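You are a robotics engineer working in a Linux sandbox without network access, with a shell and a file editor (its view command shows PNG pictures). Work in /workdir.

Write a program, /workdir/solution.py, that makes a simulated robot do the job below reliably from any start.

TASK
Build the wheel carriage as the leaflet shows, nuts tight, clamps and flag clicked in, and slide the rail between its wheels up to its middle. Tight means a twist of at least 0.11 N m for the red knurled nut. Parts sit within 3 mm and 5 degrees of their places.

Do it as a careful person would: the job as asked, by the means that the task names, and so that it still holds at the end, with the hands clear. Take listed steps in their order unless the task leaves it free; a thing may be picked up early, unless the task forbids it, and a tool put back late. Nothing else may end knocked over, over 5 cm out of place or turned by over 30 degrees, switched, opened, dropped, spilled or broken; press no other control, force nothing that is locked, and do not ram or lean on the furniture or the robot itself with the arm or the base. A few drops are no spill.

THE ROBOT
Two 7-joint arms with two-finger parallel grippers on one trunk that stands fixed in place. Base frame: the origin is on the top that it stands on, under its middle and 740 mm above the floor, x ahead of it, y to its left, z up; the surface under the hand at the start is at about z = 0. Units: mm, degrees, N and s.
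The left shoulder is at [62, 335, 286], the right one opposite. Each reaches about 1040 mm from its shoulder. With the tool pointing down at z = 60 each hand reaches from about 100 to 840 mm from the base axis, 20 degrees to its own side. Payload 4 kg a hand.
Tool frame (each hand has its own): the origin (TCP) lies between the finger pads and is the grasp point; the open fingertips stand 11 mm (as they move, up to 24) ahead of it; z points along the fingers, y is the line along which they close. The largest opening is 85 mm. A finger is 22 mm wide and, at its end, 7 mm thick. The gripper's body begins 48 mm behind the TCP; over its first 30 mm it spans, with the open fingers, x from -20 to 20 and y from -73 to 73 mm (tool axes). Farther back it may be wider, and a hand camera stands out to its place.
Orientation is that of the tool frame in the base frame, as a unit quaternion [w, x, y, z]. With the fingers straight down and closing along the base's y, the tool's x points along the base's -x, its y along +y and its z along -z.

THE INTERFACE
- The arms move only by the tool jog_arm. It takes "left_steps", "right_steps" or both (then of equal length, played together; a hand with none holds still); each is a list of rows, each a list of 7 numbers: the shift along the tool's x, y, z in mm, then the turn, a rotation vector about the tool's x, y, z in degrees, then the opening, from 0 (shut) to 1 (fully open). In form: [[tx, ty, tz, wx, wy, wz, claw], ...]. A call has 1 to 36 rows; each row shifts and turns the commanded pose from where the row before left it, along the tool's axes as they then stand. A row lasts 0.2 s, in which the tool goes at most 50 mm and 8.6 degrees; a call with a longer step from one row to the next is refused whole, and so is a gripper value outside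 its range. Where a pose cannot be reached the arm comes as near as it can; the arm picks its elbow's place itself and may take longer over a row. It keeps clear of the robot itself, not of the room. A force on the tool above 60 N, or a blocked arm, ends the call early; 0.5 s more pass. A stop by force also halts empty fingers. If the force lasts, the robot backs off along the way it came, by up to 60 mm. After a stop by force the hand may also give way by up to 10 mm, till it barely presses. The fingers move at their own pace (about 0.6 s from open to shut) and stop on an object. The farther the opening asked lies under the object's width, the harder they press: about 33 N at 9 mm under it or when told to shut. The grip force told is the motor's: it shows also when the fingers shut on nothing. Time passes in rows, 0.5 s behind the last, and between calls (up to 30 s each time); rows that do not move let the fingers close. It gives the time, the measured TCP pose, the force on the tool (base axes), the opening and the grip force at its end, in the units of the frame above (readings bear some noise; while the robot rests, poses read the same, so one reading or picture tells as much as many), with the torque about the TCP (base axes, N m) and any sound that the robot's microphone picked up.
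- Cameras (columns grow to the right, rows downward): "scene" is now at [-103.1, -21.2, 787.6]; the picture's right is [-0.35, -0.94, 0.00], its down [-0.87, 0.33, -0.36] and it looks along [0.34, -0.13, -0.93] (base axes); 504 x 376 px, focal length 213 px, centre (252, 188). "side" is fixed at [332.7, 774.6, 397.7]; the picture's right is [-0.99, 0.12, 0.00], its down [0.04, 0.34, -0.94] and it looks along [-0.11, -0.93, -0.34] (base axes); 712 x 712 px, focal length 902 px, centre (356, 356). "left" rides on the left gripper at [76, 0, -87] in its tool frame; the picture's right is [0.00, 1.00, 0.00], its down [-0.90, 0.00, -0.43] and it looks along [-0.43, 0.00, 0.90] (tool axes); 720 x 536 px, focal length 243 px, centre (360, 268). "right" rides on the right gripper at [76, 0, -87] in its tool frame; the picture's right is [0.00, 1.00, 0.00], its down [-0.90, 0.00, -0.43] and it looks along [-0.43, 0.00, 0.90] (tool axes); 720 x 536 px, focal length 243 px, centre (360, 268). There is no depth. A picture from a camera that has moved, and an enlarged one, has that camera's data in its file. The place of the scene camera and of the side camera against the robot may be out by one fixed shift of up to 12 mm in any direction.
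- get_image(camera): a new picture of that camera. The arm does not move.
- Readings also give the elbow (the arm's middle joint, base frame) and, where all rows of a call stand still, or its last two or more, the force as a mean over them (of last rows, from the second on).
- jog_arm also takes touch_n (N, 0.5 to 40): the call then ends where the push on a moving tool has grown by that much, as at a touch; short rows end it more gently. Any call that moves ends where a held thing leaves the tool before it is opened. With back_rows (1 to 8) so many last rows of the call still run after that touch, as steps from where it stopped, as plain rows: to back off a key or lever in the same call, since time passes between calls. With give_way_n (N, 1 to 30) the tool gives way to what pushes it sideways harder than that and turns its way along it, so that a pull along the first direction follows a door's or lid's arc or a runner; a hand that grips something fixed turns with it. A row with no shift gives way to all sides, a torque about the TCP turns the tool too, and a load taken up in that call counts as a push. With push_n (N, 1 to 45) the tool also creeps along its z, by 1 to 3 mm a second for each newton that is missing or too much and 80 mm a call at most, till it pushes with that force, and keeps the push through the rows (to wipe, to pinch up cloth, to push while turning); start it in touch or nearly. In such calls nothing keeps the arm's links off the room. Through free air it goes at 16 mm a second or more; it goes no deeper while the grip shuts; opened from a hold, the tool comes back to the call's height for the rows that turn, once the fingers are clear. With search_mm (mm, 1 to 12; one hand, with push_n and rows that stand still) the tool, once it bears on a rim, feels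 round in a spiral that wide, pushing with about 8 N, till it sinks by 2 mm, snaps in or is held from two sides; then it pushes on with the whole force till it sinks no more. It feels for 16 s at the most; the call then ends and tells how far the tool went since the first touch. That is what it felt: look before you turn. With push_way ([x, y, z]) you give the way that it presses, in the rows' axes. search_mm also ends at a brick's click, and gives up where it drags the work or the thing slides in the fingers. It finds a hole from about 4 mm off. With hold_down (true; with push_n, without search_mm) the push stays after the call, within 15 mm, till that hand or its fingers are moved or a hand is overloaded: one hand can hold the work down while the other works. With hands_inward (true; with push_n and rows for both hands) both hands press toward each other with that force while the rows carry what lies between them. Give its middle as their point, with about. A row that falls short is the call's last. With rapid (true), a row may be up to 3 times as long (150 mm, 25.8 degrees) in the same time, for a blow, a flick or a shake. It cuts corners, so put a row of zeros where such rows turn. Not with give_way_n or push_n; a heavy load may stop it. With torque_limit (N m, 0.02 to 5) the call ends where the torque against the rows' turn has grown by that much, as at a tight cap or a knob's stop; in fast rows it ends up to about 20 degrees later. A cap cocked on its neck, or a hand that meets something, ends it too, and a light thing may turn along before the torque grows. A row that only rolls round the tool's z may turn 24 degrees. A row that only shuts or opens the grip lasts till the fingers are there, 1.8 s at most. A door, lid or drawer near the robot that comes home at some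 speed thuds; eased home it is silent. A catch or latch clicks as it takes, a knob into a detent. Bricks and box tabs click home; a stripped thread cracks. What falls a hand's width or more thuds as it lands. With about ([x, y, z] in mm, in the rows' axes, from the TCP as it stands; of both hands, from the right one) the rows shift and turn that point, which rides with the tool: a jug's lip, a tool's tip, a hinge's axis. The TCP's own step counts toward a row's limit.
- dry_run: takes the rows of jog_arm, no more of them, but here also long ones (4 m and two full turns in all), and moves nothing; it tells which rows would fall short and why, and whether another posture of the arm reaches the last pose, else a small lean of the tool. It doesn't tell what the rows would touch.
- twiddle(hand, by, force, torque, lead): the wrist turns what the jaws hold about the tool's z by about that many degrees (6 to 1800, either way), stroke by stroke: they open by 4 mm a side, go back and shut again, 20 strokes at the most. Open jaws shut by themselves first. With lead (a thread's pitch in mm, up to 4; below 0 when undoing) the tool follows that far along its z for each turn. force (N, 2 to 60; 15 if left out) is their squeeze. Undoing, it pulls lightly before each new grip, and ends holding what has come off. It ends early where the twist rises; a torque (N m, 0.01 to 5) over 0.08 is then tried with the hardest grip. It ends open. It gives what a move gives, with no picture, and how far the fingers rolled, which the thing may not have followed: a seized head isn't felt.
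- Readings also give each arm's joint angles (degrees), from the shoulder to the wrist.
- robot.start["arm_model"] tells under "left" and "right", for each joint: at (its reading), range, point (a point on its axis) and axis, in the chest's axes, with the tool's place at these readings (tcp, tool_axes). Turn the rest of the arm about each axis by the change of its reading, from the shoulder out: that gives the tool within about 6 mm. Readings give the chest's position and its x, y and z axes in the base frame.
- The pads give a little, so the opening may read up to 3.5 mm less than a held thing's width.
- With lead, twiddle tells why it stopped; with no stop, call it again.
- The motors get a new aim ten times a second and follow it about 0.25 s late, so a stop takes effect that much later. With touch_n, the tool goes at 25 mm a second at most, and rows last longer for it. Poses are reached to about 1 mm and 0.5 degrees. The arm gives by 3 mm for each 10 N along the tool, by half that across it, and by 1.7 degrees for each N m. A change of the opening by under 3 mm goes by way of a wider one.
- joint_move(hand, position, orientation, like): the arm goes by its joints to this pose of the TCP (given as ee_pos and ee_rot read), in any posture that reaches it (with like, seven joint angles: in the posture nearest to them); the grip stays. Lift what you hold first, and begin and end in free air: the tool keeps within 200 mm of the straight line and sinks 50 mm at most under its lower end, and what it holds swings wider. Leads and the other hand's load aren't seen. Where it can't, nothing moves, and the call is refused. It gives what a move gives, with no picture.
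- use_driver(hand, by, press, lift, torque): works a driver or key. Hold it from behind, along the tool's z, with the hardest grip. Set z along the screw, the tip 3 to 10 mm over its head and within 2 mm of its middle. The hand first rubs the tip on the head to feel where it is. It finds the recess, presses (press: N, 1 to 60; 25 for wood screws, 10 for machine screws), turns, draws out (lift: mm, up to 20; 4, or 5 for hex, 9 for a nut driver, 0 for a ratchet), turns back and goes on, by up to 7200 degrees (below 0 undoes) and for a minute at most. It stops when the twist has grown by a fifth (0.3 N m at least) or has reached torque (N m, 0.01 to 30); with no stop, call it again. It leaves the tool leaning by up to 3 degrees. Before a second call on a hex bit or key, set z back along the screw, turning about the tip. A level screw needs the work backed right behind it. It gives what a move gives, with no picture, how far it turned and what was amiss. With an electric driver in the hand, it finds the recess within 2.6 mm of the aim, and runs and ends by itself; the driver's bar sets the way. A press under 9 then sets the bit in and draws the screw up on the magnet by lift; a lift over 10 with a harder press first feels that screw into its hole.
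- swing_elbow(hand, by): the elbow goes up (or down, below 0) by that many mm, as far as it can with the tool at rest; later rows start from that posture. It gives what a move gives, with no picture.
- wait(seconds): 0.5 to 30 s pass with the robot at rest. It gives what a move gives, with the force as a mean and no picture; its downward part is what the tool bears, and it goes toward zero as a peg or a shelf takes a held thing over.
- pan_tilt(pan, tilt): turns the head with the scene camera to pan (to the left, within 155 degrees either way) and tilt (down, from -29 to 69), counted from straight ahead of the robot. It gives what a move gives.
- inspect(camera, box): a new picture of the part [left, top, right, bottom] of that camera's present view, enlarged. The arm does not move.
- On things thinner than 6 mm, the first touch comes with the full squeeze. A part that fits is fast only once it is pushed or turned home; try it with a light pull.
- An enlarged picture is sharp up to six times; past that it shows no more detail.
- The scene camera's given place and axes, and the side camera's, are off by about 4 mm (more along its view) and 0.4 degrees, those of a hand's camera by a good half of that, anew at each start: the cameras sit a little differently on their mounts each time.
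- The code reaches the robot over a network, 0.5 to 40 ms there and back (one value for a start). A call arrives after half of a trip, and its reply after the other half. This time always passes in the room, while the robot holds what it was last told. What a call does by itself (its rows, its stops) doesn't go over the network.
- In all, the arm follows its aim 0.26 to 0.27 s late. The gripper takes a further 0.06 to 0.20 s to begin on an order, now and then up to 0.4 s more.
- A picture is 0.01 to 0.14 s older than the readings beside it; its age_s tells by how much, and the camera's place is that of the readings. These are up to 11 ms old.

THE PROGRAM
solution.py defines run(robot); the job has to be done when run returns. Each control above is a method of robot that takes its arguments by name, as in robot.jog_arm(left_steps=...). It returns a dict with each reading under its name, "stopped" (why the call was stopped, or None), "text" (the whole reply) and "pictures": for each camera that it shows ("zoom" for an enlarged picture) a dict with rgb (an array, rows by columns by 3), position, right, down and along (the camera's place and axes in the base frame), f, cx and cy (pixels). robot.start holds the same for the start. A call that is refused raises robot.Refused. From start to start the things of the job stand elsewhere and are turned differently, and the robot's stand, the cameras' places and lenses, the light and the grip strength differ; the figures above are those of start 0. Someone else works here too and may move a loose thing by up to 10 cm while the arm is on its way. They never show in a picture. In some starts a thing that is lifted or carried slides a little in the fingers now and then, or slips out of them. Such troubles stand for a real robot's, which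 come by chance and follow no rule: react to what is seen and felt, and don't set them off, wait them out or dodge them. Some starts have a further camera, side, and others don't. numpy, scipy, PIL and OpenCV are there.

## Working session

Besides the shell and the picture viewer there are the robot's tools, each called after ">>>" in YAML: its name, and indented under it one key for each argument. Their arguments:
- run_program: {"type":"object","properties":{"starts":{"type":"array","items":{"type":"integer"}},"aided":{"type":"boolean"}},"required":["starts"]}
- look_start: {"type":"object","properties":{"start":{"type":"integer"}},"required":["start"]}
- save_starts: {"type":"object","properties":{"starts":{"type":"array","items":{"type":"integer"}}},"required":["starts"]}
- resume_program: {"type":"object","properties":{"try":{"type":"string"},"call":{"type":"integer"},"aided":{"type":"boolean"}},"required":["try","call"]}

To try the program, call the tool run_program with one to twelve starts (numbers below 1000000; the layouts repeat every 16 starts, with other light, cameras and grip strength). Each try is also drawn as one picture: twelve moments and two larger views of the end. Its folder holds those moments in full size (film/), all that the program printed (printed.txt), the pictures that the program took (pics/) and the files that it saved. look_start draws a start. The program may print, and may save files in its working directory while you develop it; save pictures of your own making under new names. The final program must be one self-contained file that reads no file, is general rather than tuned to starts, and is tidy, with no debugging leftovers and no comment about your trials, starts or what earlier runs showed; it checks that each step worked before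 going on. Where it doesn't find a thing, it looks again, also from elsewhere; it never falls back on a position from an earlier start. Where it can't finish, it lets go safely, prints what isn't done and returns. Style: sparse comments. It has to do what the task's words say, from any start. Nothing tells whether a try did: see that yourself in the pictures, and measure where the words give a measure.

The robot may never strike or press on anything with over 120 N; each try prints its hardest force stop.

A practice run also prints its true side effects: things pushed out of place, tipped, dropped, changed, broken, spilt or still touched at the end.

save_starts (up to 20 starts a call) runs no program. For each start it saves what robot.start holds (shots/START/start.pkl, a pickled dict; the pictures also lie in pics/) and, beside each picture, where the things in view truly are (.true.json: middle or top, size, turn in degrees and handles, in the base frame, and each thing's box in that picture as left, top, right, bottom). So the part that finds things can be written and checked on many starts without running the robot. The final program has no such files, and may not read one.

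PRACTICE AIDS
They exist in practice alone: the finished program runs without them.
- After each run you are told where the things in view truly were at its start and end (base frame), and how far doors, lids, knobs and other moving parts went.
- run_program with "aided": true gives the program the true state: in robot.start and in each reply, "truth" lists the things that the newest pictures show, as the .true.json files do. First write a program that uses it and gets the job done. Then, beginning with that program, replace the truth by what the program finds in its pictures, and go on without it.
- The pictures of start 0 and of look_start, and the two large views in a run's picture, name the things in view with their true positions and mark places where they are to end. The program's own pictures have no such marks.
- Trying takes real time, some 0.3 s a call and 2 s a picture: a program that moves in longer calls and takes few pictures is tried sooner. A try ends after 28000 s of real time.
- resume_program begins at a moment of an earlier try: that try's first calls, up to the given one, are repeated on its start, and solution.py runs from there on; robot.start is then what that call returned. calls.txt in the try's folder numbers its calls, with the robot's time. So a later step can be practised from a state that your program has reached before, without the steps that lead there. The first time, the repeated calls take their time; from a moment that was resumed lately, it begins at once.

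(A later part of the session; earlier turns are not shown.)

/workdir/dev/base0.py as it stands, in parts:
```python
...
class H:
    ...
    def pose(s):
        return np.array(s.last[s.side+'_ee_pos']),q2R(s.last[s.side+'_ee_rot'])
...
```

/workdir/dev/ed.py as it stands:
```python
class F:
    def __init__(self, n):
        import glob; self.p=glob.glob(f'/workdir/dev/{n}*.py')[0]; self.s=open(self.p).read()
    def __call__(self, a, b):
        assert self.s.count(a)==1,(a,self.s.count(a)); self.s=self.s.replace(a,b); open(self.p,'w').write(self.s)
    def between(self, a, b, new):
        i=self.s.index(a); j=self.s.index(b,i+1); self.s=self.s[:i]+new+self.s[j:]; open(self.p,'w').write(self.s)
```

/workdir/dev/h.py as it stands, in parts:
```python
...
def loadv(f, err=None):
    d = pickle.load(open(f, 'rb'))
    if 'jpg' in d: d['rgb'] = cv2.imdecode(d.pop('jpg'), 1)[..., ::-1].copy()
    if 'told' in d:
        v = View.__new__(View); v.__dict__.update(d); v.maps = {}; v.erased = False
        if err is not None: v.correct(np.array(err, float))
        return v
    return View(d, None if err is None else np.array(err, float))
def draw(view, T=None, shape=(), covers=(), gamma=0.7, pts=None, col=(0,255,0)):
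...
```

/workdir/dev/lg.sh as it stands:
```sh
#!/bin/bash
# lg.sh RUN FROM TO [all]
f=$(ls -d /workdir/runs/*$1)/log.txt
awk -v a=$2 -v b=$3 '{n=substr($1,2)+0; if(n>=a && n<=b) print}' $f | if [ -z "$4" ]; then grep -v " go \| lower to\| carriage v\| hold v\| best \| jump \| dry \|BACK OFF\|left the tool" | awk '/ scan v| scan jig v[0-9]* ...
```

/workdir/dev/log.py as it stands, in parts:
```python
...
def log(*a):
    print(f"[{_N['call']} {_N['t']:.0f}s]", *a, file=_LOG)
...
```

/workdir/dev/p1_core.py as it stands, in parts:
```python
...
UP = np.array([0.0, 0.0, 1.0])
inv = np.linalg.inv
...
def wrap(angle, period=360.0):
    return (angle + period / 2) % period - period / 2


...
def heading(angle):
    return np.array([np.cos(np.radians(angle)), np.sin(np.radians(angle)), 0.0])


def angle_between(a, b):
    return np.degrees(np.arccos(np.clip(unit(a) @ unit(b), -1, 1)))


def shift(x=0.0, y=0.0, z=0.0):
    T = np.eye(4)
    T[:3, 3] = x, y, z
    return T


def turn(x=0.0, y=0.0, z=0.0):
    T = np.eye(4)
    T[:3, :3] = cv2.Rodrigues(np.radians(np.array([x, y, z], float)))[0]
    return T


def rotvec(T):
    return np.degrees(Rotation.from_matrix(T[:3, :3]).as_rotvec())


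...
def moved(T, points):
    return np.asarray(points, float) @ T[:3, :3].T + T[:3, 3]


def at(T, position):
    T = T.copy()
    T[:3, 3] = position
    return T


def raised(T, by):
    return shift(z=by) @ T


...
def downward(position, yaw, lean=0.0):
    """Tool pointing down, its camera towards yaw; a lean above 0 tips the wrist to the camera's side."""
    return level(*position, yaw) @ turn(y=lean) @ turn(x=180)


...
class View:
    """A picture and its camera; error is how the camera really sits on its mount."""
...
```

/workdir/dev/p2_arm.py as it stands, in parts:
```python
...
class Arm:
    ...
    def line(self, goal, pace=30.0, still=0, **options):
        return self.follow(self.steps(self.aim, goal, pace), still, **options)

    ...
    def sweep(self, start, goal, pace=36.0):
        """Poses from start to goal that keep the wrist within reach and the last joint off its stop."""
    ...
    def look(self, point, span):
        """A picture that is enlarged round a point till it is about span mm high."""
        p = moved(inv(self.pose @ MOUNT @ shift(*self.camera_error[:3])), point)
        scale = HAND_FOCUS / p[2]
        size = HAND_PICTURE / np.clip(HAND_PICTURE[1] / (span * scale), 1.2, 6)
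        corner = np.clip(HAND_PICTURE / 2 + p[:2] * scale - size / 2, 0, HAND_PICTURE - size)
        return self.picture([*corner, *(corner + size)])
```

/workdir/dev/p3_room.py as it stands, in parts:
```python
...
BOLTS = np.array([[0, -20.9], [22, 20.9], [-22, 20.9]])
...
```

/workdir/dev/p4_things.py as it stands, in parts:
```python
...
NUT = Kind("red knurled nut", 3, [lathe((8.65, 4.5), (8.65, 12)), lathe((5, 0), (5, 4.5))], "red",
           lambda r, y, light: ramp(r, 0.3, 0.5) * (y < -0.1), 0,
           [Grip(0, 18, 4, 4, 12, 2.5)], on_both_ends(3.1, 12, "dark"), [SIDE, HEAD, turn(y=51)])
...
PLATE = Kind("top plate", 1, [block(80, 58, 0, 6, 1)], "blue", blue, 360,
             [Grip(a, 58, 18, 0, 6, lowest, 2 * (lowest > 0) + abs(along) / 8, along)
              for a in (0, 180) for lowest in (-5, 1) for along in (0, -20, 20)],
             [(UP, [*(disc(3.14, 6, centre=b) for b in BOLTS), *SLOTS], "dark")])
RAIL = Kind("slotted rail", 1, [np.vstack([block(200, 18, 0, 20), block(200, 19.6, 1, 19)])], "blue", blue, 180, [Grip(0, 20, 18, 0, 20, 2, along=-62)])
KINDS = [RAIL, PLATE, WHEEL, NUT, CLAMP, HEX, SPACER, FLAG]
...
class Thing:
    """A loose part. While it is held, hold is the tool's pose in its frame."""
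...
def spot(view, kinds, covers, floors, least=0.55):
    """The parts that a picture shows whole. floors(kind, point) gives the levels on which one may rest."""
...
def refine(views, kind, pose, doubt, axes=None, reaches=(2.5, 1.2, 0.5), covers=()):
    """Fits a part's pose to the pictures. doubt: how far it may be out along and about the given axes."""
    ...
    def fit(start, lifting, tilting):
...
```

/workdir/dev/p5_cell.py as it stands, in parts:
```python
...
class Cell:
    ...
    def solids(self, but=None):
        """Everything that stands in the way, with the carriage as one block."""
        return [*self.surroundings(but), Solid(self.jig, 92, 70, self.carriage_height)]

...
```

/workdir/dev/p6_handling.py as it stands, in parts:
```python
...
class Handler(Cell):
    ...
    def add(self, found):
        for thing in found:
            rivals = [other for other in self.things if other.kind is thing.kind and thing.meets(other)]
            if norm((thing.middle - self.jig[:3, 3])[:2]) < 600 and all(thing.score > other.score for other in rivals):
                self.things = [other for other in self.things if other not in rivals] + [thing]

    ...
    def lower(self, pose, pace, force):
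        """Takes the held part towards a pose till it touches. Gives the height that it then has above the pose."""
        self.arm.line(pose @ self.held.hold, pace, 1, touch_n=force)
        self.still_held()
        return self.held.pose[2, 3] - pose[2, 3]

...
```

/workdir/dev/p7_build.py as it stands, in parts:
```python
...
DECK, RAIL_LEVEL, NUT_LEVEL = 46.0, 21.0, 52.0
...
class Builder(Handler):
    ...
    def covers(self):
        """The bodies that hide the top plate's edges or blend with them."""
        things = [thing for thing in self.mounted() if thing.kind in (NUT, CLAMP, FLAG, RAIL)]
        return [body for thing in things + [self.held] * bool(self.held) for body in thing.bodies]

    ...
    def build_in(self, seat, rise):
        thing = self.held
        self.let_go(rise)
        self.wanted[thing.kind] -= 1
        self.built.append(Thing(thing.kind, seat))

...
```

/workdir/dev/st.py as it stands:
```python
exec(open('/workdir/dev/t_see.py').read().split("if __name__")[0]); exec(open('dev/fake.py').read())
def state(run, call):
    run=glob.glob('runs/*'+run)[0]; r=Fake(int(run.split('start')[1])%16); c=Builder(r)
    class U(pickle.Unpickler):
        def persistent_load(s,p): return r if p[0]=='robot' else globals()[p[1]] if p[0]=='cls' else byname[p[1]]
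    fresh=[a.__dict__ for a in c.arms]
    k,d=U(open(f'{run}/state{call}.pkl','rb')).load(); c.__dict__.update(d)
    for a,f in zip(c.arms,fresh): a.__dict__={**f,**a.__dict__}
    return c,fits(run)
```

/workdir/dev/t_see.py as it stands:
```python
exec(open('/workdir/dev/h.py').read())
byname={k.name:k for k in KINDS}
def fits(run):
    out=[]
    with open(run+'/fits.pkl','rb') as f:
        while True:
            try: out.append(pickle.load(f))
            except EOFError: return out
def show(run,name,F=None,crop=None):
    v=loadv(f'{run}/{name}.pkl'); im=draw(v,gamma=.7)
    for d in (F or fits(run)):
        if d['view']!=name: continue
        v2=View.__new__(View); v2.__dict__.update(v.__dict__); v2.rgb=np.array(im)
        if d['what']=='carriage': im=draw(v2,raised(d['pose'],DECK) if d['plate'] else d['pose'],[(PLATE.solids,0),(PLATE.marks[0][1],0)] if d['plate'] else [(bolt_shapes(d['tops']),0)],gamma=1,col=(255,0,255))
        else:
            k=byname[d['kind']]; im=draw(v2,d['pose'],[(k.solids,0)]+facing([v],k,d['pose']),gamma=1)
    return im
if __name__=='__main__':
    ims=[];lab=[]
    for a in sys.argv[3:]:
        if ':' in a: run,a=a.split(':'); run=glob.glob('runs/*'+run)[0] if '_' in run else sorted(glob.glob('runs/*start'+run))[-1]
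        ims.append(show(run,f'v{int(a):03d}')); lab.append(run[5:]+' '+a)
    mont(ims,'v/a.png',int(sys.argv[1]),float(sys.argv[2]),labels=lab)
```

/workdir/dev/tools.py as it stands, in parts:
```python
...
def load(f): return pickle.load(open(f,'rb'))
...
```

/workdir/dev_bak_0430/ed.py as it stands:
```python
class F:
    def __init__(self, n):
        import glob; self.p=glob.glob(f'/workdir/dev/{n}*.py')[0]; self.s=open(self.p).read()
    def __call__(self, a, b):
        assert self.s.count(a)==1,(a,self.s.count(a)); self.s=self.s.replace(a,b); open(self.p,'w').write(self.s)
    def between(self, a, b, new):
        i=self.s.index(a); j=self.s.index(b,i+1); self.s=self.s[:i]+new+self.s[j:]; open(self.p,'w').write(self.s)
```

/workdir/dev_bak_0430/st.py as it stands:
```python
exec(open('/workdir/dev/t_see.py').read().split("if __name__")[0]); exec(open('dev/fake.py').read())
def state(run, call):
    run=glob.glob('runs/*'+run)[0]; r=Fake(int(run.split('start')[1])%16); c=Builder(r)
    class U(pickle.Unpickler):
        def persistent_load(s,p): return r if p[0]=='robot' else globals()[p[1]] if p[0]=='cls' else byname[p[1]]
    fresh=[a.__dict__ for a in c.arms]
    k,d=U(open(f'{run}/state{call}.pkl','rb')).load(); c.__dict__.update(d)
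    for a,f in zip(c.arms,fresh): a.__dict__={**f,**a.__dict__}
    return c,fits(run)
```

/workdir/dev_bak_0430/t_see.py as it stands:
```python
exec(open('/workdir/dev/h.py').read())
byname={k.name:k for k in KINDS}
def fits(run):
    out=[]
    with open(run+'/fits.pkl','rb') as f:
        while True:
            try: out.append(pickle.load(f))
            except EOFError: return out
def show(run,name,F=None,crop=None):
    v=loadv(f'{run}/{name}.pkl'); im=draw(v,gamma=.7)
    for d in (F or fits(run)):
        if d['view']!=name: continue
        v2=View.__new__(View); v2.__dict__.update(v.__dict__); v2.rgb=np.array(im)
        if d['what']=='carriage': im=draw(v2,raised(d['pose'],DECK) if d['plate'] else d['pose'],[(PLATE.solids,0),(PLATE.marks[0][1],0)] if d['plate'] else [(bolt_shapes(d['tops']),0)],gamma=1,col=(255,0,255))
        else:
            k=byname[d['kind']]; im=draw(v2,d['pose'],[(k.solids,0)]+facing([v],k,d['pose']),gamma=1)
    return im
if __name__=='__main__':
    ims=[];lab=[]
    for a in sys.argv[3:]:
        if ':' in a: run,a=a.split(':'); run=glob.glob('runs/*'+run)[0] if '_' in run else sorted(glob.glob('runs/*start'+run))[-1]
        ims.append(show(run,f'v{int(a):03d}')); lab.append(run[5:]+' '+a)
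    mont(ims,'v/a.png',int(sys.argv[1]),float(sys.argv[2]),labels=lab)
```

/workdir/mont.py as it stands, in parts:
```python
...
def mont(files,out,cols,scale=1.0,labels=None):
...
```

View /workdir/runs/036_start124/film.png

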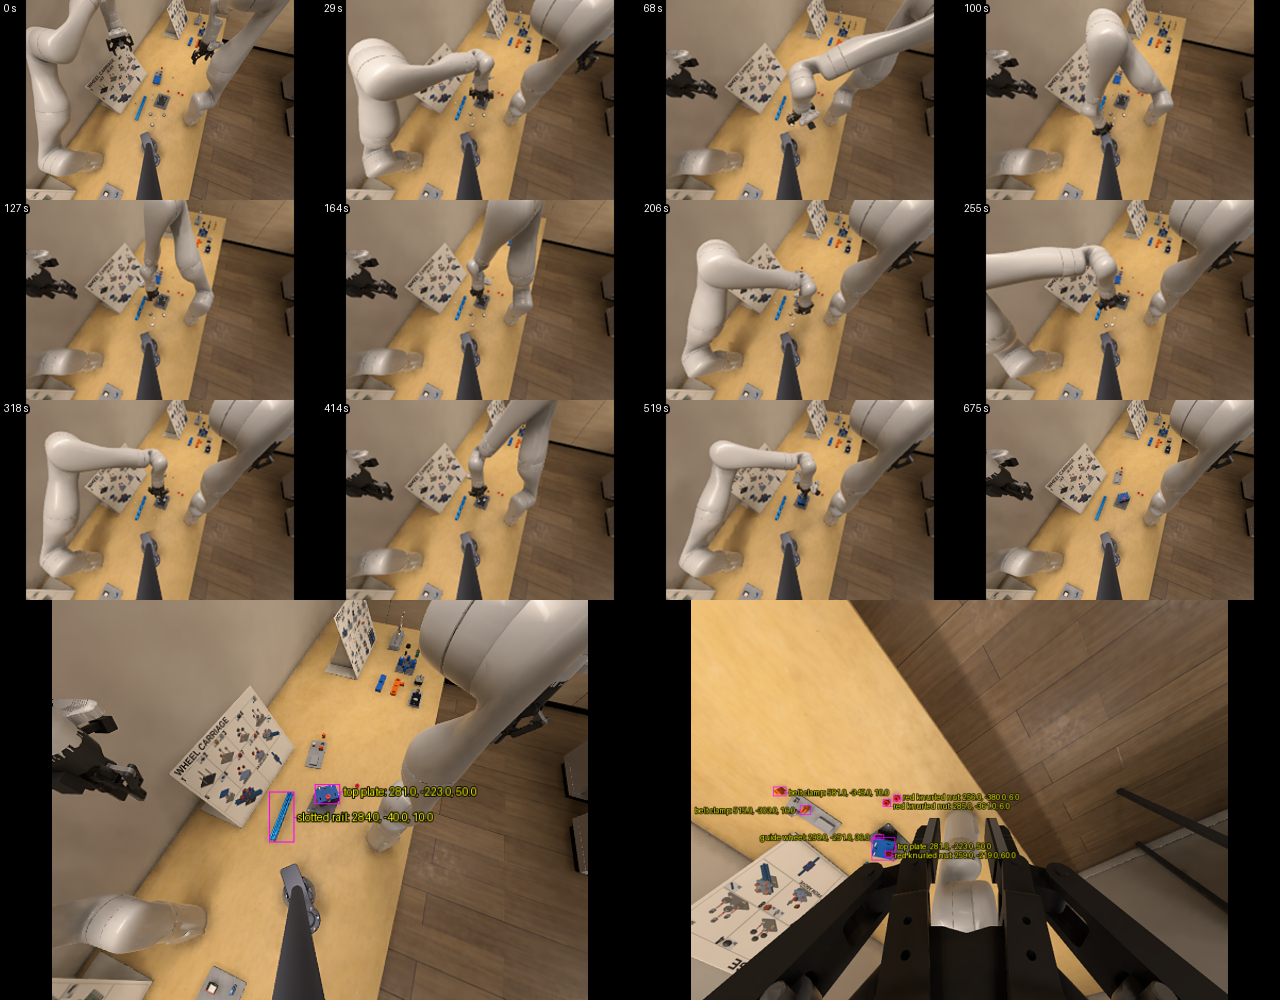

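```bash
cd /workdir && python3 dev/t_see.py 3 0.7 036_start124:57 58 59 60 61 62 63 64 65; sed -n '360,410p' runs/036_start124/calls.txt | cut -c1-200
```

```text
360 463.7 s dry_run
361 466.1 s jog_arm
362 466.1 s dry_run
363 467.2 s jog_arm
364 467.3 s inspect
365 469.3 s jog_arm
366 470.2 s jog_arm
367 471.0 s jog_arm
368 472.8 s jog_arm
369 474.4 s jog_arm
370 474.4 s inspect
371 476.7 s jog_arm
372 477.8 s jog_arm
373 478.5 s jog_arm
374 479.7 s jog_arm
375 482.0 s jog_arm
376 482.1 s dry_run
377 485.9 s jog_arm
378 486.6 s jog_arm
379 488.6 s joint_move
380 488.7 s dry_run
381 492.8 s jog_arm
382 492.9 s dry_run
383 494.0 s jog_arm
384 494.0 s inspect
385 497.0 s jog_arm
386 497.1 s inspect
387 518.5 s twiddle
388 519.9 s jog_arm
389 521.0 s jog_arm
390 521.0 s inspect
391 522.2 s jog_arm
392 523.2 s jog_arm
393 524.3 s jog_arm
394 525.3 s jog_arm
395 526.3 s jog_arm
396 529.1 s joint_move
397 529.1 s dry_run
398 530.7 s jog_arm
399 530.7 s dry_run
400 531.9 s jog_arm
401 531.9 s inspect
402 534.9 s jog_arm
403 534.9 s inspect
404 595.4 s twiddle
405 639.0 s twiddle
406 640.5 s jog_arm
407 641.7 s jog_arm
408 641.7 s inspect
409 642.9 s jog_arm
410 643.8 s jog_arm
```

View /workdir/v/a.png

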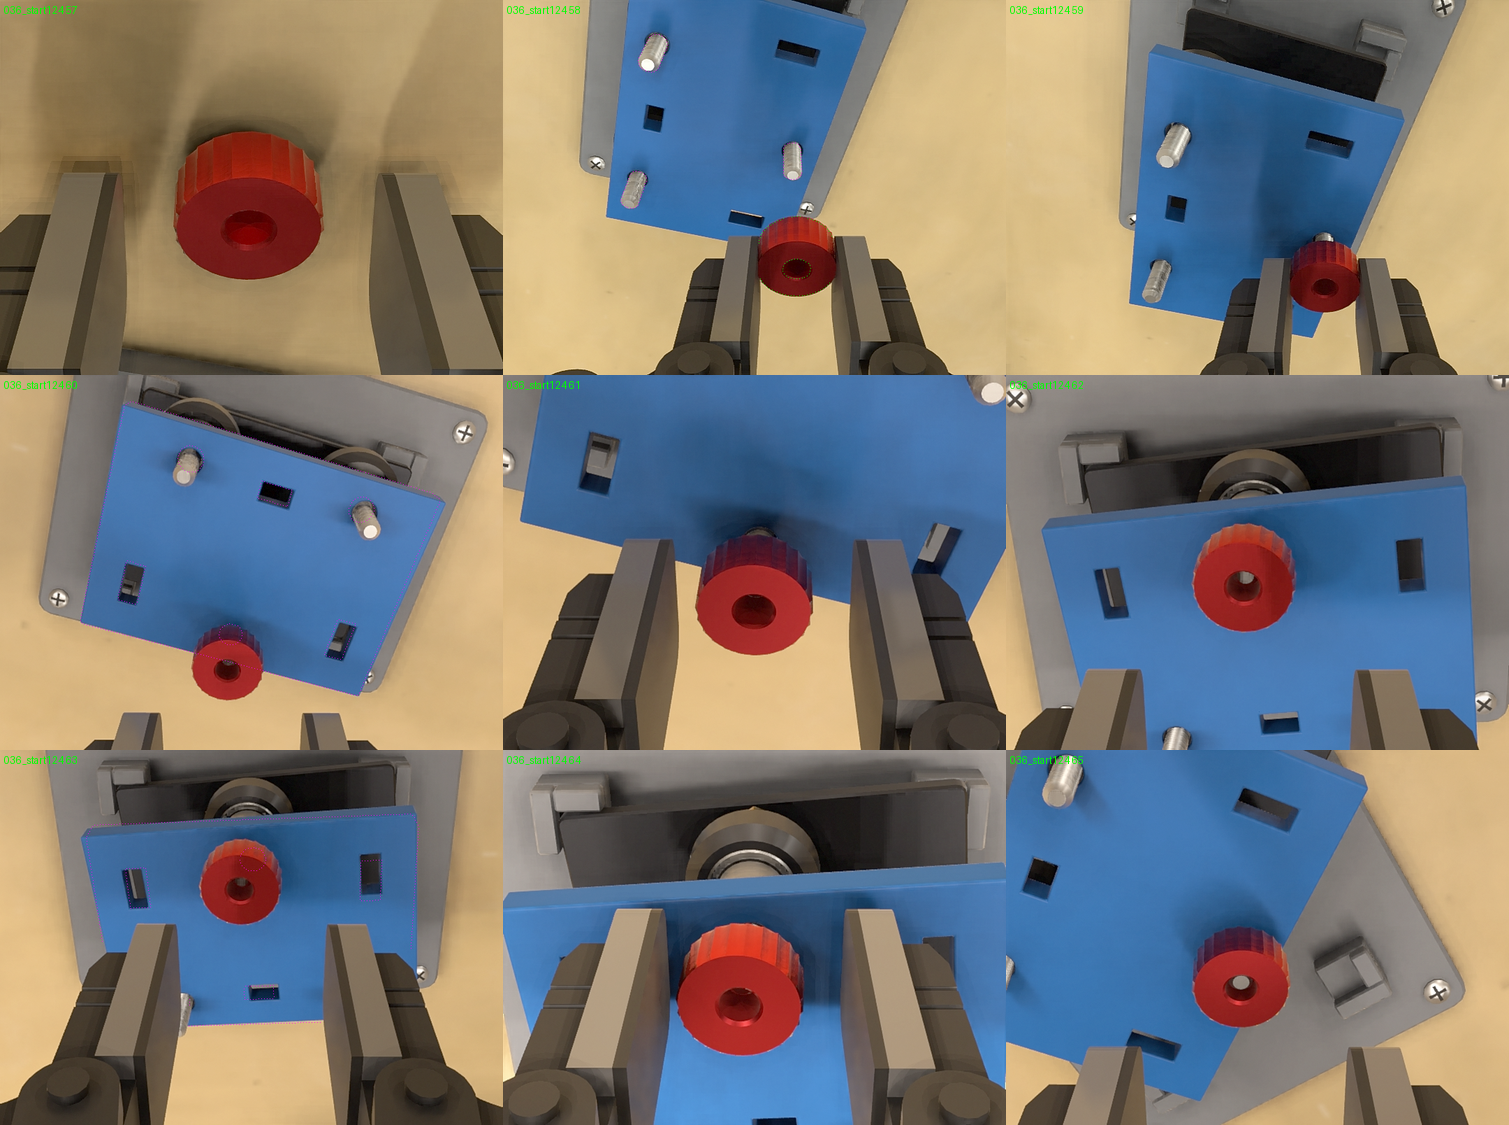

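```bash
cd /workdir && cat > /tmp/t5.py <<'EOF'
import sys; sys.argv=sys.argv[:1]
exec(open('/workdir/dev/st.py').read())
run=glob.glob('runs/*036_start124')[0]
c,F=state('036_start124',349)
ims=[]
for n in range(58,66):
    v=loadv(f'{run}/v{n:03d}.pkl'); arm=[a for a in c.arms if a.side==v.side][0]; C=arm.carriage
    deck=raised(C,DECK); nut=moved(C@shift(*BOLTS[0],57),NUT.solids[0])
    fs=[refine([v],PLATE,C@shift(dx,dy,DECK+dz)@turn(a,b,0),[3,3,4,6,6,5],C,(4,2.5,1.2,0.5),[nut]) for dx,dy in ((0,0),(0,-3),(0,3)) for dz in (0,5,10) for a,b in ((0,0),(6,0),(-6,0))]
    s,P=max(fs,key=lambda f:f[0]); d=inv(deck)@P
    fs=[refine([v],NUT,P@shift(*BOLTS[0],z),[.5,.5,4,0,0,0],P) for z in (6,9,12,15)]
    s2,N=max(fs,key=lambda f:f[0])
    print(n,v.side,'plate',round(s,2),d[:3,3],rotvec(d),'nut',round(s2,2),(inv(P)@N)[:3,3]+[0,0,46],'abs',N[:3,3],'tool',v.tool[:3,3])
    v2=View.__new__(View); v2.__dict__.update(v.__dict__); v2.rgb=np.array(draw(v,P,[(PLATE.solids,0),(PLATE.marks[0][1],0)],col=(255,255,0)))
    ims.append(draw(v2,N,[(NUT.solids,0)],gamma=1))
mont(ims,'v/a.png',3,0.7)
EOF
python3 /tmp/t5.py; grep -h "caught v[0-9]* True" runs/0[23]*/log.txt -B3 | cut -c1-150 | head -80
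```

```text
58 right plate 0.88 [0.19 0.28 0.29] [ 0.15 -0.23 -0.15] nut 0.09 [  0.1  -21.29  57.97] abs [ 257.47 -223.93   58.21] tool [ 256.62 -223.33  117.06]
59 right plate 0.91 [-0.34  1.12 10.37] [-0.09 -0.26 -0.26] nut 0.84 [  0.21 -21.09  58.09] abs [ 257.89 -222.83   68.5 ] tool [ 255.98 -221.34   96.75]
60 left plate 0.95 [-0.26  0.48  2.41] [ 4.16 -0.54 -0.91] nut 0.94 [  0.   -21.37  57.51] abs [ 256.55 -224.31   58.33] tool [ 257.67 -225.36  130.91]
61 left plate 0.96 [-0.41  0.34  2.66] [ 4.97 -0.47 -0.94] nut 0.85 [ -0.25 -20.57  58.53] abs [ 256.58 -223.73   59.36] tool [ 258.18 -224.25   91.1 ]
62 left plate 0.93 [-0.95 -3.5   2.14] [-0.3  2.7  4.5] nut 0.92 [  0.61 -21.45  57.96] abs [ 256.23 -228.34   60.13] tool [ 256.94 -224.9   134.14]
63 left plate 0.93 [-0.8  -3.34  2.16] [-0.84  3.17  4.42] nut 0.91 [  0.52 -21.48  57.3 ] abs [ 256.46 -228.25   59.68] tool [ 256.53 -224.08  120.62]
64 left plate 0.93 [-0.69 -2.66  1.98] [-0.22  2.4   4.29] nut 0.86 [  0.76 -22.01  58.27] abs [ 256.65 -228.38   60.25] tool [ 256.77 -225.33   81.22]
65 left plate 0.16 [3.26 1.09 5.51] [  7.32 -14.49  -5.86] nut 0.15 [  0.02 -20.7   54.6 ] abs [ 257.53 -223.37   56.9 ] tool [ 259.46 -222.    130.34]
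[896 1108s] lower to 50.0 f3: +-0.6 side [-0.4 -0.5] F [ 1.5 -1.1 -0.3] 
[897 1126s] jog_arm the right tool went since the first touch: [-3.3, -4.1, 0.8]
[901 1130s] lower to 41.6 f4: +7.1 side [0.4 0.4] F [2.8 1.5 2.3] STOP
[901 1130s] caught v114 True [0.34, 0.4]
--
[566 773s] lower to 50.0 f3: +0.2 side [-0.6 -0.2] F [ 0.5 -0.5  1. ] 
[567 790s] jog_arm the right tool went since the first touch: [-2.9, -3.8, -2.9]
[571 795s] lower to 39.7 f4: +6.5 side [0.8 0.9] F [1.3 2.1 1.6] STOP
[571 795s] caught v093 True [0.18, 0.23]
--
[1082 1340s] lower to 50.0 f3: +3.3 side [-0.2  0.3] F [ 0.9 -0.4  0. ] STOP
[1083 1357s] jog_arm the left tool went since the first touch: [0.4, 2.1, -2.4]
[1087 1362s] lower to 45.6 f4: +6.4 side [-0.3 -0.3] F [-0.6 -2.3  1.4] STOP
[1087 1362s] caught v207 True [0.39, 0.76]
--
[366 470s] lower to 67.0 f6: +-0.0 side [ 0.7 -0.4] F [-0.3 -0.7 -1.1] 
[368 473s] lower to 58.0 f6: +3.7 side [0.3 0.9] F [-0.8 -0.1 -2.2] STOP
[371 477s] lower to 60.9 f4: +0.6 side [1.2 0.7] F [ 0.4  0.1 -0.6] 
[371 477s] caught v059 True [0.22, 0.46]
```

```bash
cd /workdir && W=250 dev/lg.sh 036_start114 140 200 all | head -50; python3 dev/t_see.py 2 0.9 036_start114:11 12 24 25
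```

```text
[140 201s] REFUSED joint_move it found no way there; nothing moved
[140 201s] jump right False [-152.  -44.   36.  104.   26.  112.  -49.] [-152.  -44.   36.  104.   26.  112.  -49.]
[141 203s] swing_elbow right hand out of reach, approached as far as the arm can: row 1
[141 203s] SWING right [-175.  -33.   38.  104.   20.  102.  -27.]
[142 204s] swing_elbow right hand out of reach, approached as far as the arm can: row 1
[142 204s] SWING right [-175.  -33.   38.  104.   20.  103.  -27.]
[143 205s] swing_elbow right hand out of reach, approached as far as the arm can: row 1
[143 205s] SWING right [-175.  -33.   38.  104.   20.  103.  -27.]
[144 206s] swing_elbow right hand out of reach, approached as far as the arm can: row 1
[144 206s] SWING right [-175.  -33.   38.  104.   20.  103.  -27.]
[145 207s] swing_elbow right hand out of reach, approached as far as the arm can: row 1
[145 207s] SWING right [-175.  -33.   38.  104.   20.  103.  -27.]
[146 208s] swing_elbow right hand out of reach, approached as far as the arm can: row 1
[146 208s] SWING right [-175.  -33.   38.  104.   20.  103.  -27.]
[147 208s] swing_elbow right hand out of reach, approached as far as the arm can: row 1
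[147 208s] SWING right [-175.  -33.   38.  104.   20.  103.  -27.]
[147 208s] go right [ 44.3 122.9 230. ] yaw 180 swing 0 False off [ -19.2 -264.9  170.9] J [-175  -33   38  104   20  103  -27]
[148 209s] swing_elbow right hand out of reach, approached as far as the arm can: row 1
[148 209s] SWING right [-175.  -33.   38.  104.   20.  103.  -27.]
[149 210s] swing_elbow right hand out of reach, approached as far as the arm can: row 1
[149 210s] SWING right [-175.  -33.   38.  104.   20.  103.  -27.]
[150 211s] swing_elbow right hand out of reach, approached as far as the arm can: row 1
[150 211s] SWING right [-175.  -33.   38.  104.   20.  103.  -27.]
[151 212s] swing_elbow right hand out of reach, approached as far as the arm can: row 1
[151 212s] SWING right [-175.  -33.   38.  104.   20.  103.  -27.]
[152 213s] swing_elbow right hand out of reach, approached as far as the arm can: row 1
[152 213s] SWING right [-175.  -33.   38.  104.   20.  103.  -27.]
[153 214s] swing_elbow right hand out of reach, approached as far as the arm can: row 1
[153 214s] SWING right [-175.  -33.   38.  104.   20.  103.  -27.]
[154 215s] swing_elbow right hand out of reach, approached as far as the arm can: row 1
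[154 215s] SWING right [-175.  -33.   38.  104.   20.  103.  -27.]
[154 215s] go right [ 39.  142.9 230. ] yaw -150 swing 0 False off [ -13.9 -284.9  170.9] J [-175  -33   38  104   20  103  -27]
[155 216s] swing_elbow right hand out of reach, approached as far as the arm can: row 1
[155 216s] SWING right [-175.  -33.   38.  104.   20.  103.  -27.]
[156 217s] swing_elbow right hand out of reach, approached as far as the arm can: row 1
[156 217s] SWING right [-175.  -33.   38.  104.   20.  103.  -27.]
[157 218s] swing_elbow right hand out of reach, approached as far as the arm can: row 1
[157 218s] SWING right [-175.  -33.   38.  104.   20.  103.  -27.]
[158 218s] swing_elbow right hand out of reach, approached as far as the arm can: row 1
[158 218s] SWING right [-175.  -33.   38.  104.   20.  103.  -27.]
[159 219s] swing_elbow right hand out of reach, approached as far as the arm can: row 1
[159 219s] SWING right [-175.  -33.   38.  104.   20.  103.  -27.]
[160 220s] swing_elbow right hand out of reach, approached as far as the arm can: row 1
[160 220s] SWING right [-175.  -33.   38.  104.   20.  103.  -27.]
[161 221s] swing_elbow right hand out of reach, approached as far as the arm can: row 1
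[161 221s] SWING right [-175.  -33.   38.  104.   20.  103.  -27.]
[161 221s] go right [  99.9 -556.6  400. ] yaw -80 swing 0 False off [-74.8 414.6   0.9] J [-175  -33   38  104   20  103  -27]
[162 222s] swing_elbow right hand out of reach, approached as far as the arm can: row 1
[162 222s] SWING right [-175.  -33.   38.  104.   20.  103.  -27.]
[163 223s] swing_elbow right hand out of reach, approached as far as the arm can: row 1
```

View /workdir/v/a.png

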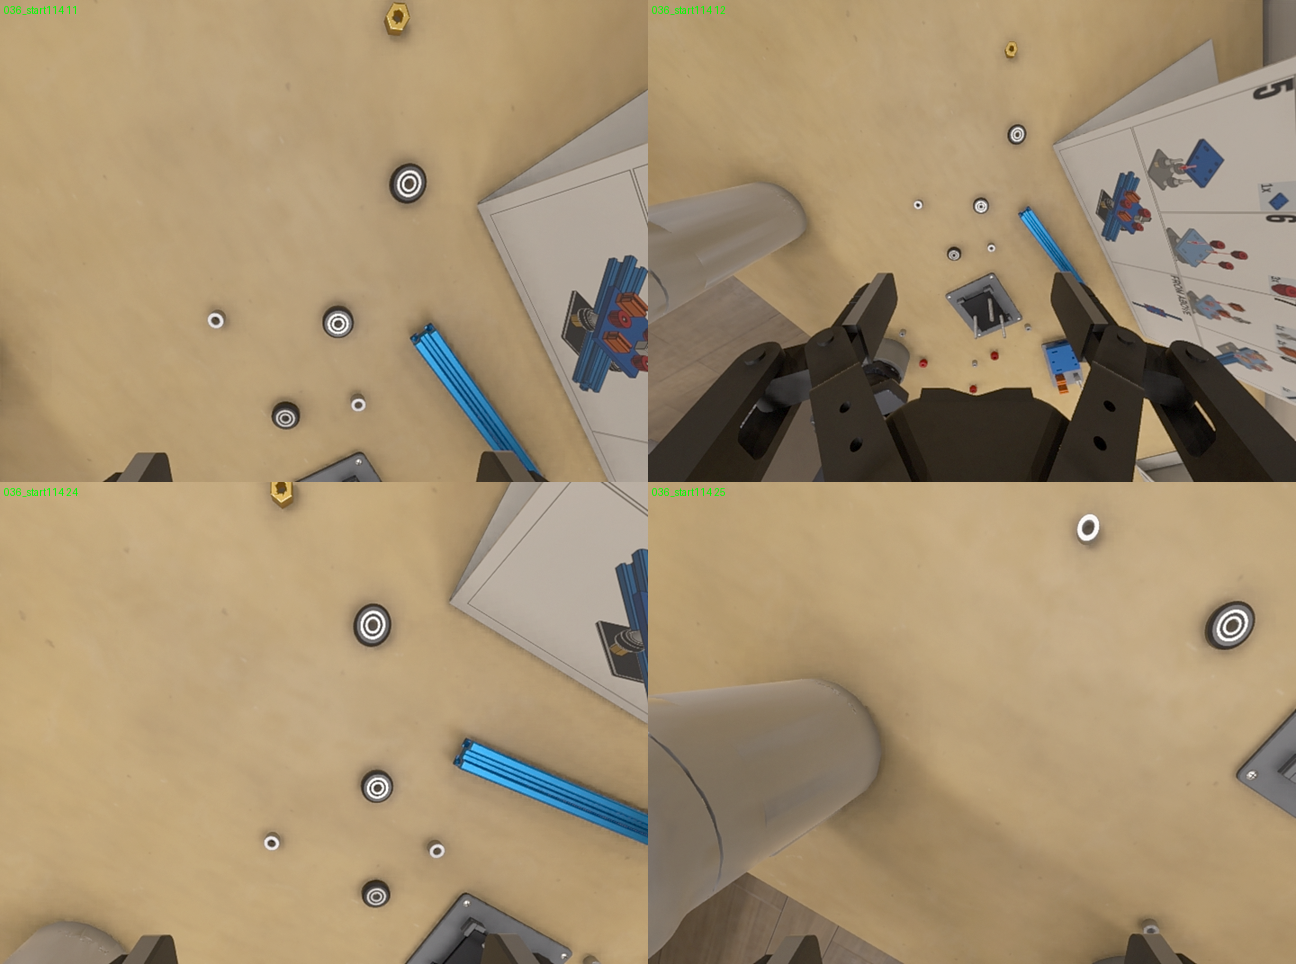

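```bash
cd /workdir && cp -r dev dev_bak_0930 && cat > /tmp/e4.py <<'EOF'
exec(open('/workdir/dev/ed.py').read())
f=F('p2')
f('''        """Poses from start to goal that keep the wrist within reach and the last joint off its stop."""
''','''        """Poses from start to goal that keep the wrist within reach, in front of the shoulder, and the last joint off its stop."""
''')
f('''        turning = wrap(yaw_b - azimuth_b) - wrap(yaw_a - azimuth_a) + wrap(azimuth_b - azimuth_a)
''','''        roll_a, roll_b = wrap(yaw_a - azimuth_a), wrap(yaw_b - azimuth_b)
        if abs(azimuth_b - azimuth_a) > 150:
            azimuth = (azimuth_a + azimuth_b) / 2
            half = downward([*(self.shoulder + 250 * heading(azimuth))[:2], max(start[2, 3], goal[2, 3])], azimuth + (roll_a + roll_b) / 2)
            return self.sweep(start, half) + self.sweep(half, goal)
        turning = roll_b - roll_a + azimuth_b - azimuth_a
''')
f=F('p6')
f('''            self.add(spot(self.arm.look(point, 340), [kind for kind in KINDS if self.wanted[kind]], covers, self.floors))
''','''            for aim in (point, point + 80 * self.arm.aim[:3, 0]):
                self.add(spot(self.arm.look(aim, 340), [kind for kind in KINDS if self.wanted[kind]], covers, self.floors))
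''')
f('''            cells = [(-115, 0), (115, 0), (400, 0), (400, 240), (400, -240), (115, -240), (-115, -240), (-400, -240), (-400, 0), (-400, 240)]
''','''            cells = [(115, 0), (400, 0), (400, 240), (-115, 0), (-400, 0), (-400, 240), (-400, -240), (-115, -240), (115, -240), (400, -240)]
''')
f=F('p7')
f.between('''        _, seen = max((refine([view], PLATE, raised(deck, lift)''','''    def feel_in''','''        _, seen = max((refine([view], PLATE, raised(deck, lift), [1, 1, 2, 2, 2, 1.5], covers=self.covers()) for lift in (0, 5, 10)),
                      key=lambda fit: fit[0])
        caught = moved(inv(seen), self.held.middle)[2] < moved(inv(deck), self.held.middle)[2] - 2.2
        if caught:
            *aside, down = (deck - seen)[:3, 3]
            arm.line(shift(*aside) @ arm.aim, 1, 1, touch_n=4)
            self.lower(shift(*aside, down - 3) @ self.held.pose, 1, 4)
        return caught

''')
f('''self.lower(raised(mouth, -6), 1.5, 6) < 2.5:''','''self.lower(raised(mouth, -6), 1.5, 6) < 4.2:''')
f('''            self.build_in(at(seat, [*seat[:2, 3], self.held.pose[2, 3]]), 0)
''','''            self.build_in(at(seat, [*seat[:2, 3], THREAD_START]), 0)
''')
f('''DECK, RAIL_LEVEL, NUT_LEVEL = 46.0, 21.0, 52.0
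''','''DECK, RAIL_LEVEL, NUT_LEVEL, THREAD_START = 46.0, 21.0, 52.0, 57.2
''')
EOF
python3 /tmp/e4.py
echo "first lowering heights:"; grep -h "lower to 58.0 f6" runs/03[356]_*/log.txt | sed 's/.*f6: +\([-0-9.]*\).*/\1/' | awk '{printf "%d\n", ($1<0? $1-0.999:$1)}' | sort -n | uniq -c | tr '\n' ';'; echo; echo "nut rest heights:"; grep -h "lower to 49.0 f7" runs/03[356]_*/log.txt | sed 's/.*f7: +\([-0-9.]*\).*/\1/' | awk '{printf "%.1f\n", int(($1+49)*2)/2}' | sort -n | uniq -c | tr '\n' ';'; echo; grep -h "lower to 58.0 f6: +[2345]\.[0-4]" -A2 runs/03[356]_*/log.txt | cut -c1-120 | head -40
```

```text
first lowering heights:
      1 -3;     13 -2;    169 -1;    156 0;      9 1;      1 2;     15 3;     32 4;     38 5;     18 6;
nut rest heights:
      1 54.5;      3 55.0;      3 55.5;      4 56.0;     13 56.5;     36 57.0;     17 57.5;      1 58.5;
[360 633s] lower to 58.0 f6: +3.1 side [0.4 0.2] F [-0.1  0.9  0.2] STOP
[362 635s] caught v056 False [0.8, 0.6]
[364 636s] hold v057 moved [-0.  -0.1  0. ] 0.0deg w 18.1 shares [0.7] pres 0.78
--
[300 439s] lower to 58.0 f6: +4.1 side [ 0.1 -0.1] F [0.4 1.  0. ] STOP
[301 440s] caught v058 False []
[303 442s] hold v059 moved [ 0. -0.  0.] 0.0deg w 23.9 shares [0.59] pres 0.30
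--
[172 231s] lower to 58.0 f6: +5.4 side [-0.2 -0.5] F [-0.7  0.3  0.1] STOP
[173 233s] caught v033 False []
[174 234s] lower to 67.0 f6: +-0.5 side [ 0.3 -0.3] F [ 0.   0.5 -0.9] 
--
[226 296s] lower to 58.0 f6: +5.0 side [-0.5 -1.6] F [-0.3  0.7  0.1] STOP
[227 298s] caught v039 False []
[229 299s] hold v040 moved [-0.  0.  0.] 0.0deg w 24.1 shares [0.86] pres 0.91
--
[277 361s] lower to 58.0 f6: +4.1 side [ 0.3 -0.5] F [-0.8  0.9  0.1] STOP
[278 362s] caught v046 False []
[280 364s] hold v047 moved [-0.1 -0.   0. ] 0.0deg w 12.0 shares [0.8] pres 0.82
--
[358 642s] lower to 58.0 f6: +4.4 side [ 0.3 -0.2] F [ 0.3 -0.6  0.3] STOP
[360 644s] caught v058 False [0.76, 0.33]
[362 646s] hold v059 moved [-0. -0. -0.] 0.0deg w 17.6 shares [0.74] pres 0.57
--
[372 657s] lower to 58.0 f6: +4.3 side [-0.4 -0.1] F [-0.5 -0.6  1. ] STOP
[374 659s] caught v061 False [0.74, 0.6]
[375 660s] lower to 67.0 f6: +-1.1 side [-0.  -0.8] F [0.  0.3 1.1] 
--
[188 245s] lower to 58.0 f6: +5.2 side [-0.3  0.5] F [-0.3 -1.4 -0.6] STOP
[189 246s] caught v033 False []
[190 247s] lower to 67.0 f6: +0.1 side [-0.4  0.1] F [-0.5  0.  -0.2] 
--
[167 226s] lower to 58.0 f6: +4.3 side [-0.3 -0.5] F [ 0.3 -0.3  0.3] STOP
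[168 227s] caught v031 False []
[170 229s] hold v032 moved [0. 0. 0.] 0.0deg w 11.5 shares [0.55] pres 0.18
--
[262 341s] lower to 58.0 f6: +4.2 side [ 0.7 -0.1] F [-1.5  0.   1. ] STOP
[263 342s] caught v044 False []
[265 344s] hold v045 moved [0. 0. 0.] 0.0deg w 12.1 shares [0.78] pres 0.81
--
```

```bash
cd /workdir && cat > dev/t_askew.py <<'EOF'
import sys,re; args=sys.argv[1:]; sys.argv=sys.argv[:1]
exec(open('/workdir/dev/st.py').read())
for name in args:
    run=glob.glob('runs/*'+name)[0]; L=open(run+'/log.txt').read()
    steps=[(int(m[1]),m[2],m[3]) for m in re.finditer(r'\[(\d+) \d+s\] ===== (\w+) (\S*)',L)]
    views={}
    for f in sorted(glob.glob(run+'/v*.pkl'))[40:]:
        d=pickle.load(open(f,'rb')); views[f[-8:-4]]=d['call']
    FF=fits(run); res=[]
    for (call,step,arg),(nxt,*_) in zip(steps,steps[1:]):
        if step not in ('screw_on','click_in','fit_rail'): continue
        c,_=state(name,call)
        mine=[n for n,k in views.items() if call<k<=nxt]
        car=[d['view'] for d in FF if d['what']=='carriage' and d['view'] in mine]
        if not car: continue
        use=[n for n in mine if n in car or step=='screw_on' and n>car[0]]
        for n in use:
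            v=loadv(f'{run}/{n}.pkl'); c.arm=[a for a in c.arms if a.side==v.side][0]; C=c.arm.carriage; cov=c.covers()
            h=[d for d in FF if d['what']=='hold' and d['view']==n]
            if h: cov+=Thing(byname[h[0]['kind']],h[0]['pose']).bodies
            elif step=='screw_on': cov+=Thing(NUT,C@shift(*BOLTS[int(arg)],57)).bodies+Thing(NUT,C@shift(*BOLTS[int(arg)],52)).bodies
            elif step=='fit_rail': cov+=Thing(RAIL,raised(C,21)).bodies
            deck=raised(C,DECK)
            s,P=refine([v],PLATE,deck,[2,2,3,4,4,3],C,(4,2.5,1.2,0.5),cov); d=inv(deck)@P
            res.append((n,step[:5],round(float(s),2),round(float(d[2,3]),1),round(float(angle_between(P[:3,2],UP)),1)))
    a=np.array([r[2:] for r in res]); print(name,len(res),'min share',a[:,0].min(),'z',a[:,1].min(),a[:,1].max(),'tilt',a[:,2].max(),[r for r in res if r[2]<.45 or r[3]>1.2 or r[4]>1.8],flush=True)
EOF
(timeout 560 python3 dev/t_askew.py 036_start124 036_start115 036_start121 $(ls -d runs/033_* | sed 's/runs.//') > /tmp/a1.txt 2>&1 &) ; timeout 560 python3 dev/t_askew.py $(ls -d runs/035_* | sed 's/runs.//') > /tmp/a2.txt 2>&1; sleep 20; cat /tmp/a1.txt /tmp/a2.txt | cut -c1-420
```

```text
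036_start124 12 min share 0.08 z -0.8 9.9 tilt 7.1 [('v059', 'screw', 0.5, 9.9, 2.5), ('v060', 'screw', 0.72, 1.6, 7.1), ('v061', 'screw', 0.96, 2.6, 4.9), ('v062', 'screw', 0.94, 2.1, 2.6), ('v063', 'screw', 0.91, 2.1, 2.7), ('v064', 'screw', 0.95, 1.9, 2.1), ('v065', 'screw', 0.11, 3.5, 3.3), ('v066', 'screw', 0.09, -0.8, 3.9), ('v067', 'screw', 0.08, 1.1, 2.9), ('v068', 'screw', 0.11, 0.1, 3.4), ('v069', 'screw', 
036_start115 20 min share 0.65 z -1.4 0.4 tilt 3.0 [('v059', 'screw', 0.85, -0.9, 3.0), ('v064', 'screw', 0.93, 0.4, 2.6)]
036_start121 16 min share 0.62 z -2.6 1.6 tilt 4.7 [('v056', 'screw', 0.62, -2.6, 2.8), ('v063', 'screw', 0.79, 1.6, 3.0), ('v083', 'fit_r', 0.89, 1.0, 4.7)]
033_start80 17 min share 0.64 z -5.7 0.5 tilt 4.1 [('v065', 'screw', 0.81, -1.3, 2.5), ('v067', 'screw', 0.8, -1.6, 2.3), ('v069', 'screw', 0.64, -5.7, 4.1)]
033_start81 15 min share 0.69 z -3.8 0.1 tilt 7.5 [('v050', 'screw', 0.69, -1.3, 2.2), ('v051', 'screw', 0.75, -0.0, 7.5), ('v055', 'screw', 0.79, -1.7, 2.1), ('v057', 'screw', 0.79, -0.9, 3.1), ('v058', 'screw', 0.88, -1.9, 3.2), ('v076', 'click', 0.99, -0.2, 1.9)]
033_start82 14 min share 0.67 z -1.6 1.3 tilt 7.8 [('v077', 'screw', 0.67, -0.7, 2.2), ('v078', 'screw', 0.74, 0.4, 7.8), ('v089', 'screw', 0.77, 1.3, 2.6), ('v108', 'fit_r', 0.9, 1.3, 5.3)]
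033_start85 18 min share 0.76 z -3.6 0.2 tilt 7.5 [('v055', 'screw', 0.76, -0.2, 7.5), ('v066', 'screw', 0.91, -3.6, 2.9), ('v069', 'screw', 0.84, -0.7, 2.1)]
033_start86 17 min share 0.64 z -3.0 0.6 tilt 7.1 [('v058', 'screw', 0.77, 0.3, 7.1), ('v062', 'screw', 0.82, -3.0, 2.6), ('v063', 'screw', 0.7, -2.7, 3.0), ('v064', 'screw', 0.97, 0.6, 2.2)]
033_start89 20 min share 0.73 z -2.5 0.6 tilt 6.4 [('v053', 'screw', 0.88, -2.5, 6.4), ('v081', 'click', 0.81, -1.5, 3.3)]
033_start90 19 min share 0.8 z -1.1 0.4 tilt 4.1 [('v058', 'screw', 0.86, 0.2, 2.6), ('v066', 'screw', 0.8, -1.1, 2.9), ('v089', 'fit_r', 0.89, 0.3, 4.1)]
033_start91 13 min share 0.71 z -3.5 0.6 tilt 7.6 [('v051', 'screw', 0.76, 0.1, 7.6), ('v055', 'screw', 0.78, -0.6, 2.8), ('v057', 'screw', 0.79, -3.5, 3.9), ('v066', 'click', 0.76, -0.8, 2.3)]
033_start92 22 min share 0.62 z -4.6 0.3 tilt 7.2 [('v052', 'screw', 0.72, 0.3, 7.2), ('v053', 'screw', 0.8, -3.8, 2.6), ('v056', 'screw', 0.79, -3.7, 2.5), ('v058', 'screw', 0.83, -2.7, 6.2), ('v059', 'screw', 0.8, -4.6, 3.7), ('v069', 'screw', 0.84, -0.9, 2.4), ('v093', 'fit_r', 0.95, -0.8, 2.7)]
033_start93 13 min share 0.71 z -1.3 0.8 tilt 2.1 [('v060', 'screw', 0.82, -1.3, 2.1)]
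033_start94 13 min share 0.69 z -2.1 0.5 tilt 7.4 [('v056', 'screw', 0.7, 0.5, 7.4)]
033_start95 17 min share 0.57 z -3.7 0.1 tilt 4.0 [('v059', 'screw', 0.57, -3.7, 4.0)]
035_start100 13 min share 0.69 z -4.3 2.2 tilt 6.8 [('v055', 'screw', 0.75, 2.2, 6.8), ('v066', 'screw', 0.69, -4.3, 3.8), ('v084', 'fit_r', 0.92, 1.2, 5.1)]
035_start103 14 min share 0.75 z -1.5 1.9 tilt 6.4 [('v056', 'screw', 0.78, 1.9, 6.4), ('v060', 'screw', 0.75, -1.5, 2.3), ('v084', 'fit_r', 0.88, 0.4, 4.7)]
035_start104 15 min share 0.77 z -2.1 -0.2 tilt 1.4 []
035_start109 20 min share 0.68 z -1.4 1.1 tilt 3.4 [('v067', 'screw', 0.76, 1.1, 2.1), ('v080', 'click', 0.87, -1.3, 3.4)]
035_start11 13 min share 0.7 z -1.3 0.5 tilt 7.7 [('v052', 'screw', 0.78, 0.2, 7.7), ('v056', 'screw', 0.77, -0.6, 3.1), ('v061', 'screw', 0.7, -1.3, 2.1)]
035_start111 15 min share 0.57 z -2.5 0.3 tilt 7.4 [('v053', 'screw', 0.8, -2.1, 2.1), ('v064', 'screw', 0.71, -2.5, 7.4), ('v076', 'click', 0.89, -1.5, 3.6)]
035_start2 17 min share 0.69 z -3.7 0.8 tilt 8.0 [('v057', 'screw', 0.77, -0.6, 8.0), ('v069', 'screw', 0.81, -0.9, 2.2), ('v070', 'screw', 0.69, 0.7, 2.3)]
035_start54 18 min share 0.55 z -2.6 0.6 tilt 6.9 [('v055', 'screw', 0.77, -2.6, 6.9), ('v056', 'screw', 0.82, -2.0, 2.7), ('v067', 'screw', 0.55, -1.6, 3.4)]
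035_start65 19 min share 0.7 z -3.0 1.2 tilt 6.8 [('v073', 'screw', 0.7, -1.0, 2.5), ('v075', 'screw', 0.7, -1.2, 2.3), ('v076', 'screw', 0.76, 0.5, 6.8), ('v081', 'screw', 0.84, -1.4, 2.8), ('v116', 'fit_r', 0.9, 1.2, 5.2)]
035_start79 15 min share 0.54 z -4.7 0.2 tilt 4.3 [('v064', 'screw', 0.54, -4.7, 4.3), ('v065', 'screw', 0.84, -4.4, 2.8), ('v069', 'screw', 0.89, -1.6, 2.0), ('v070', 'screw', 0.94, -3.1, 2.0), ('v074', 'click', 0.72, -1.3, 2.5), ('v078', 'click', 0.91, -0.5, 2.1)]
035_start97 13 min share 0.74 z -3.5 0.1 tilt 6.8 [('v054', 'screw', 0.75, -0.2, 6.8), ('v059', 'screw', 0.82, -1.9, 3.1), ('v065', 'screw', 0.83, -2.4, 2.2), ('v073', 'click', 0.74, -1.4, 2.6)]
035_start99 21 min share 0.52 z -3.0 0.2 tilt 3.2 [('v056', 'screw', 0.74, -1.1, 2.8), ('v064', 'screw', 0.73, -3.0, 2.6), ('v071', 'screw', 0.84, -0.5, 3.2), ('v081', 'click', 0.96, -0.5, 2.1), ('v095', 'fit_r', 0.87, -0.9, 3.2), ('v098', 'fit_r', 0.52, 0.1, 2.3)]
```

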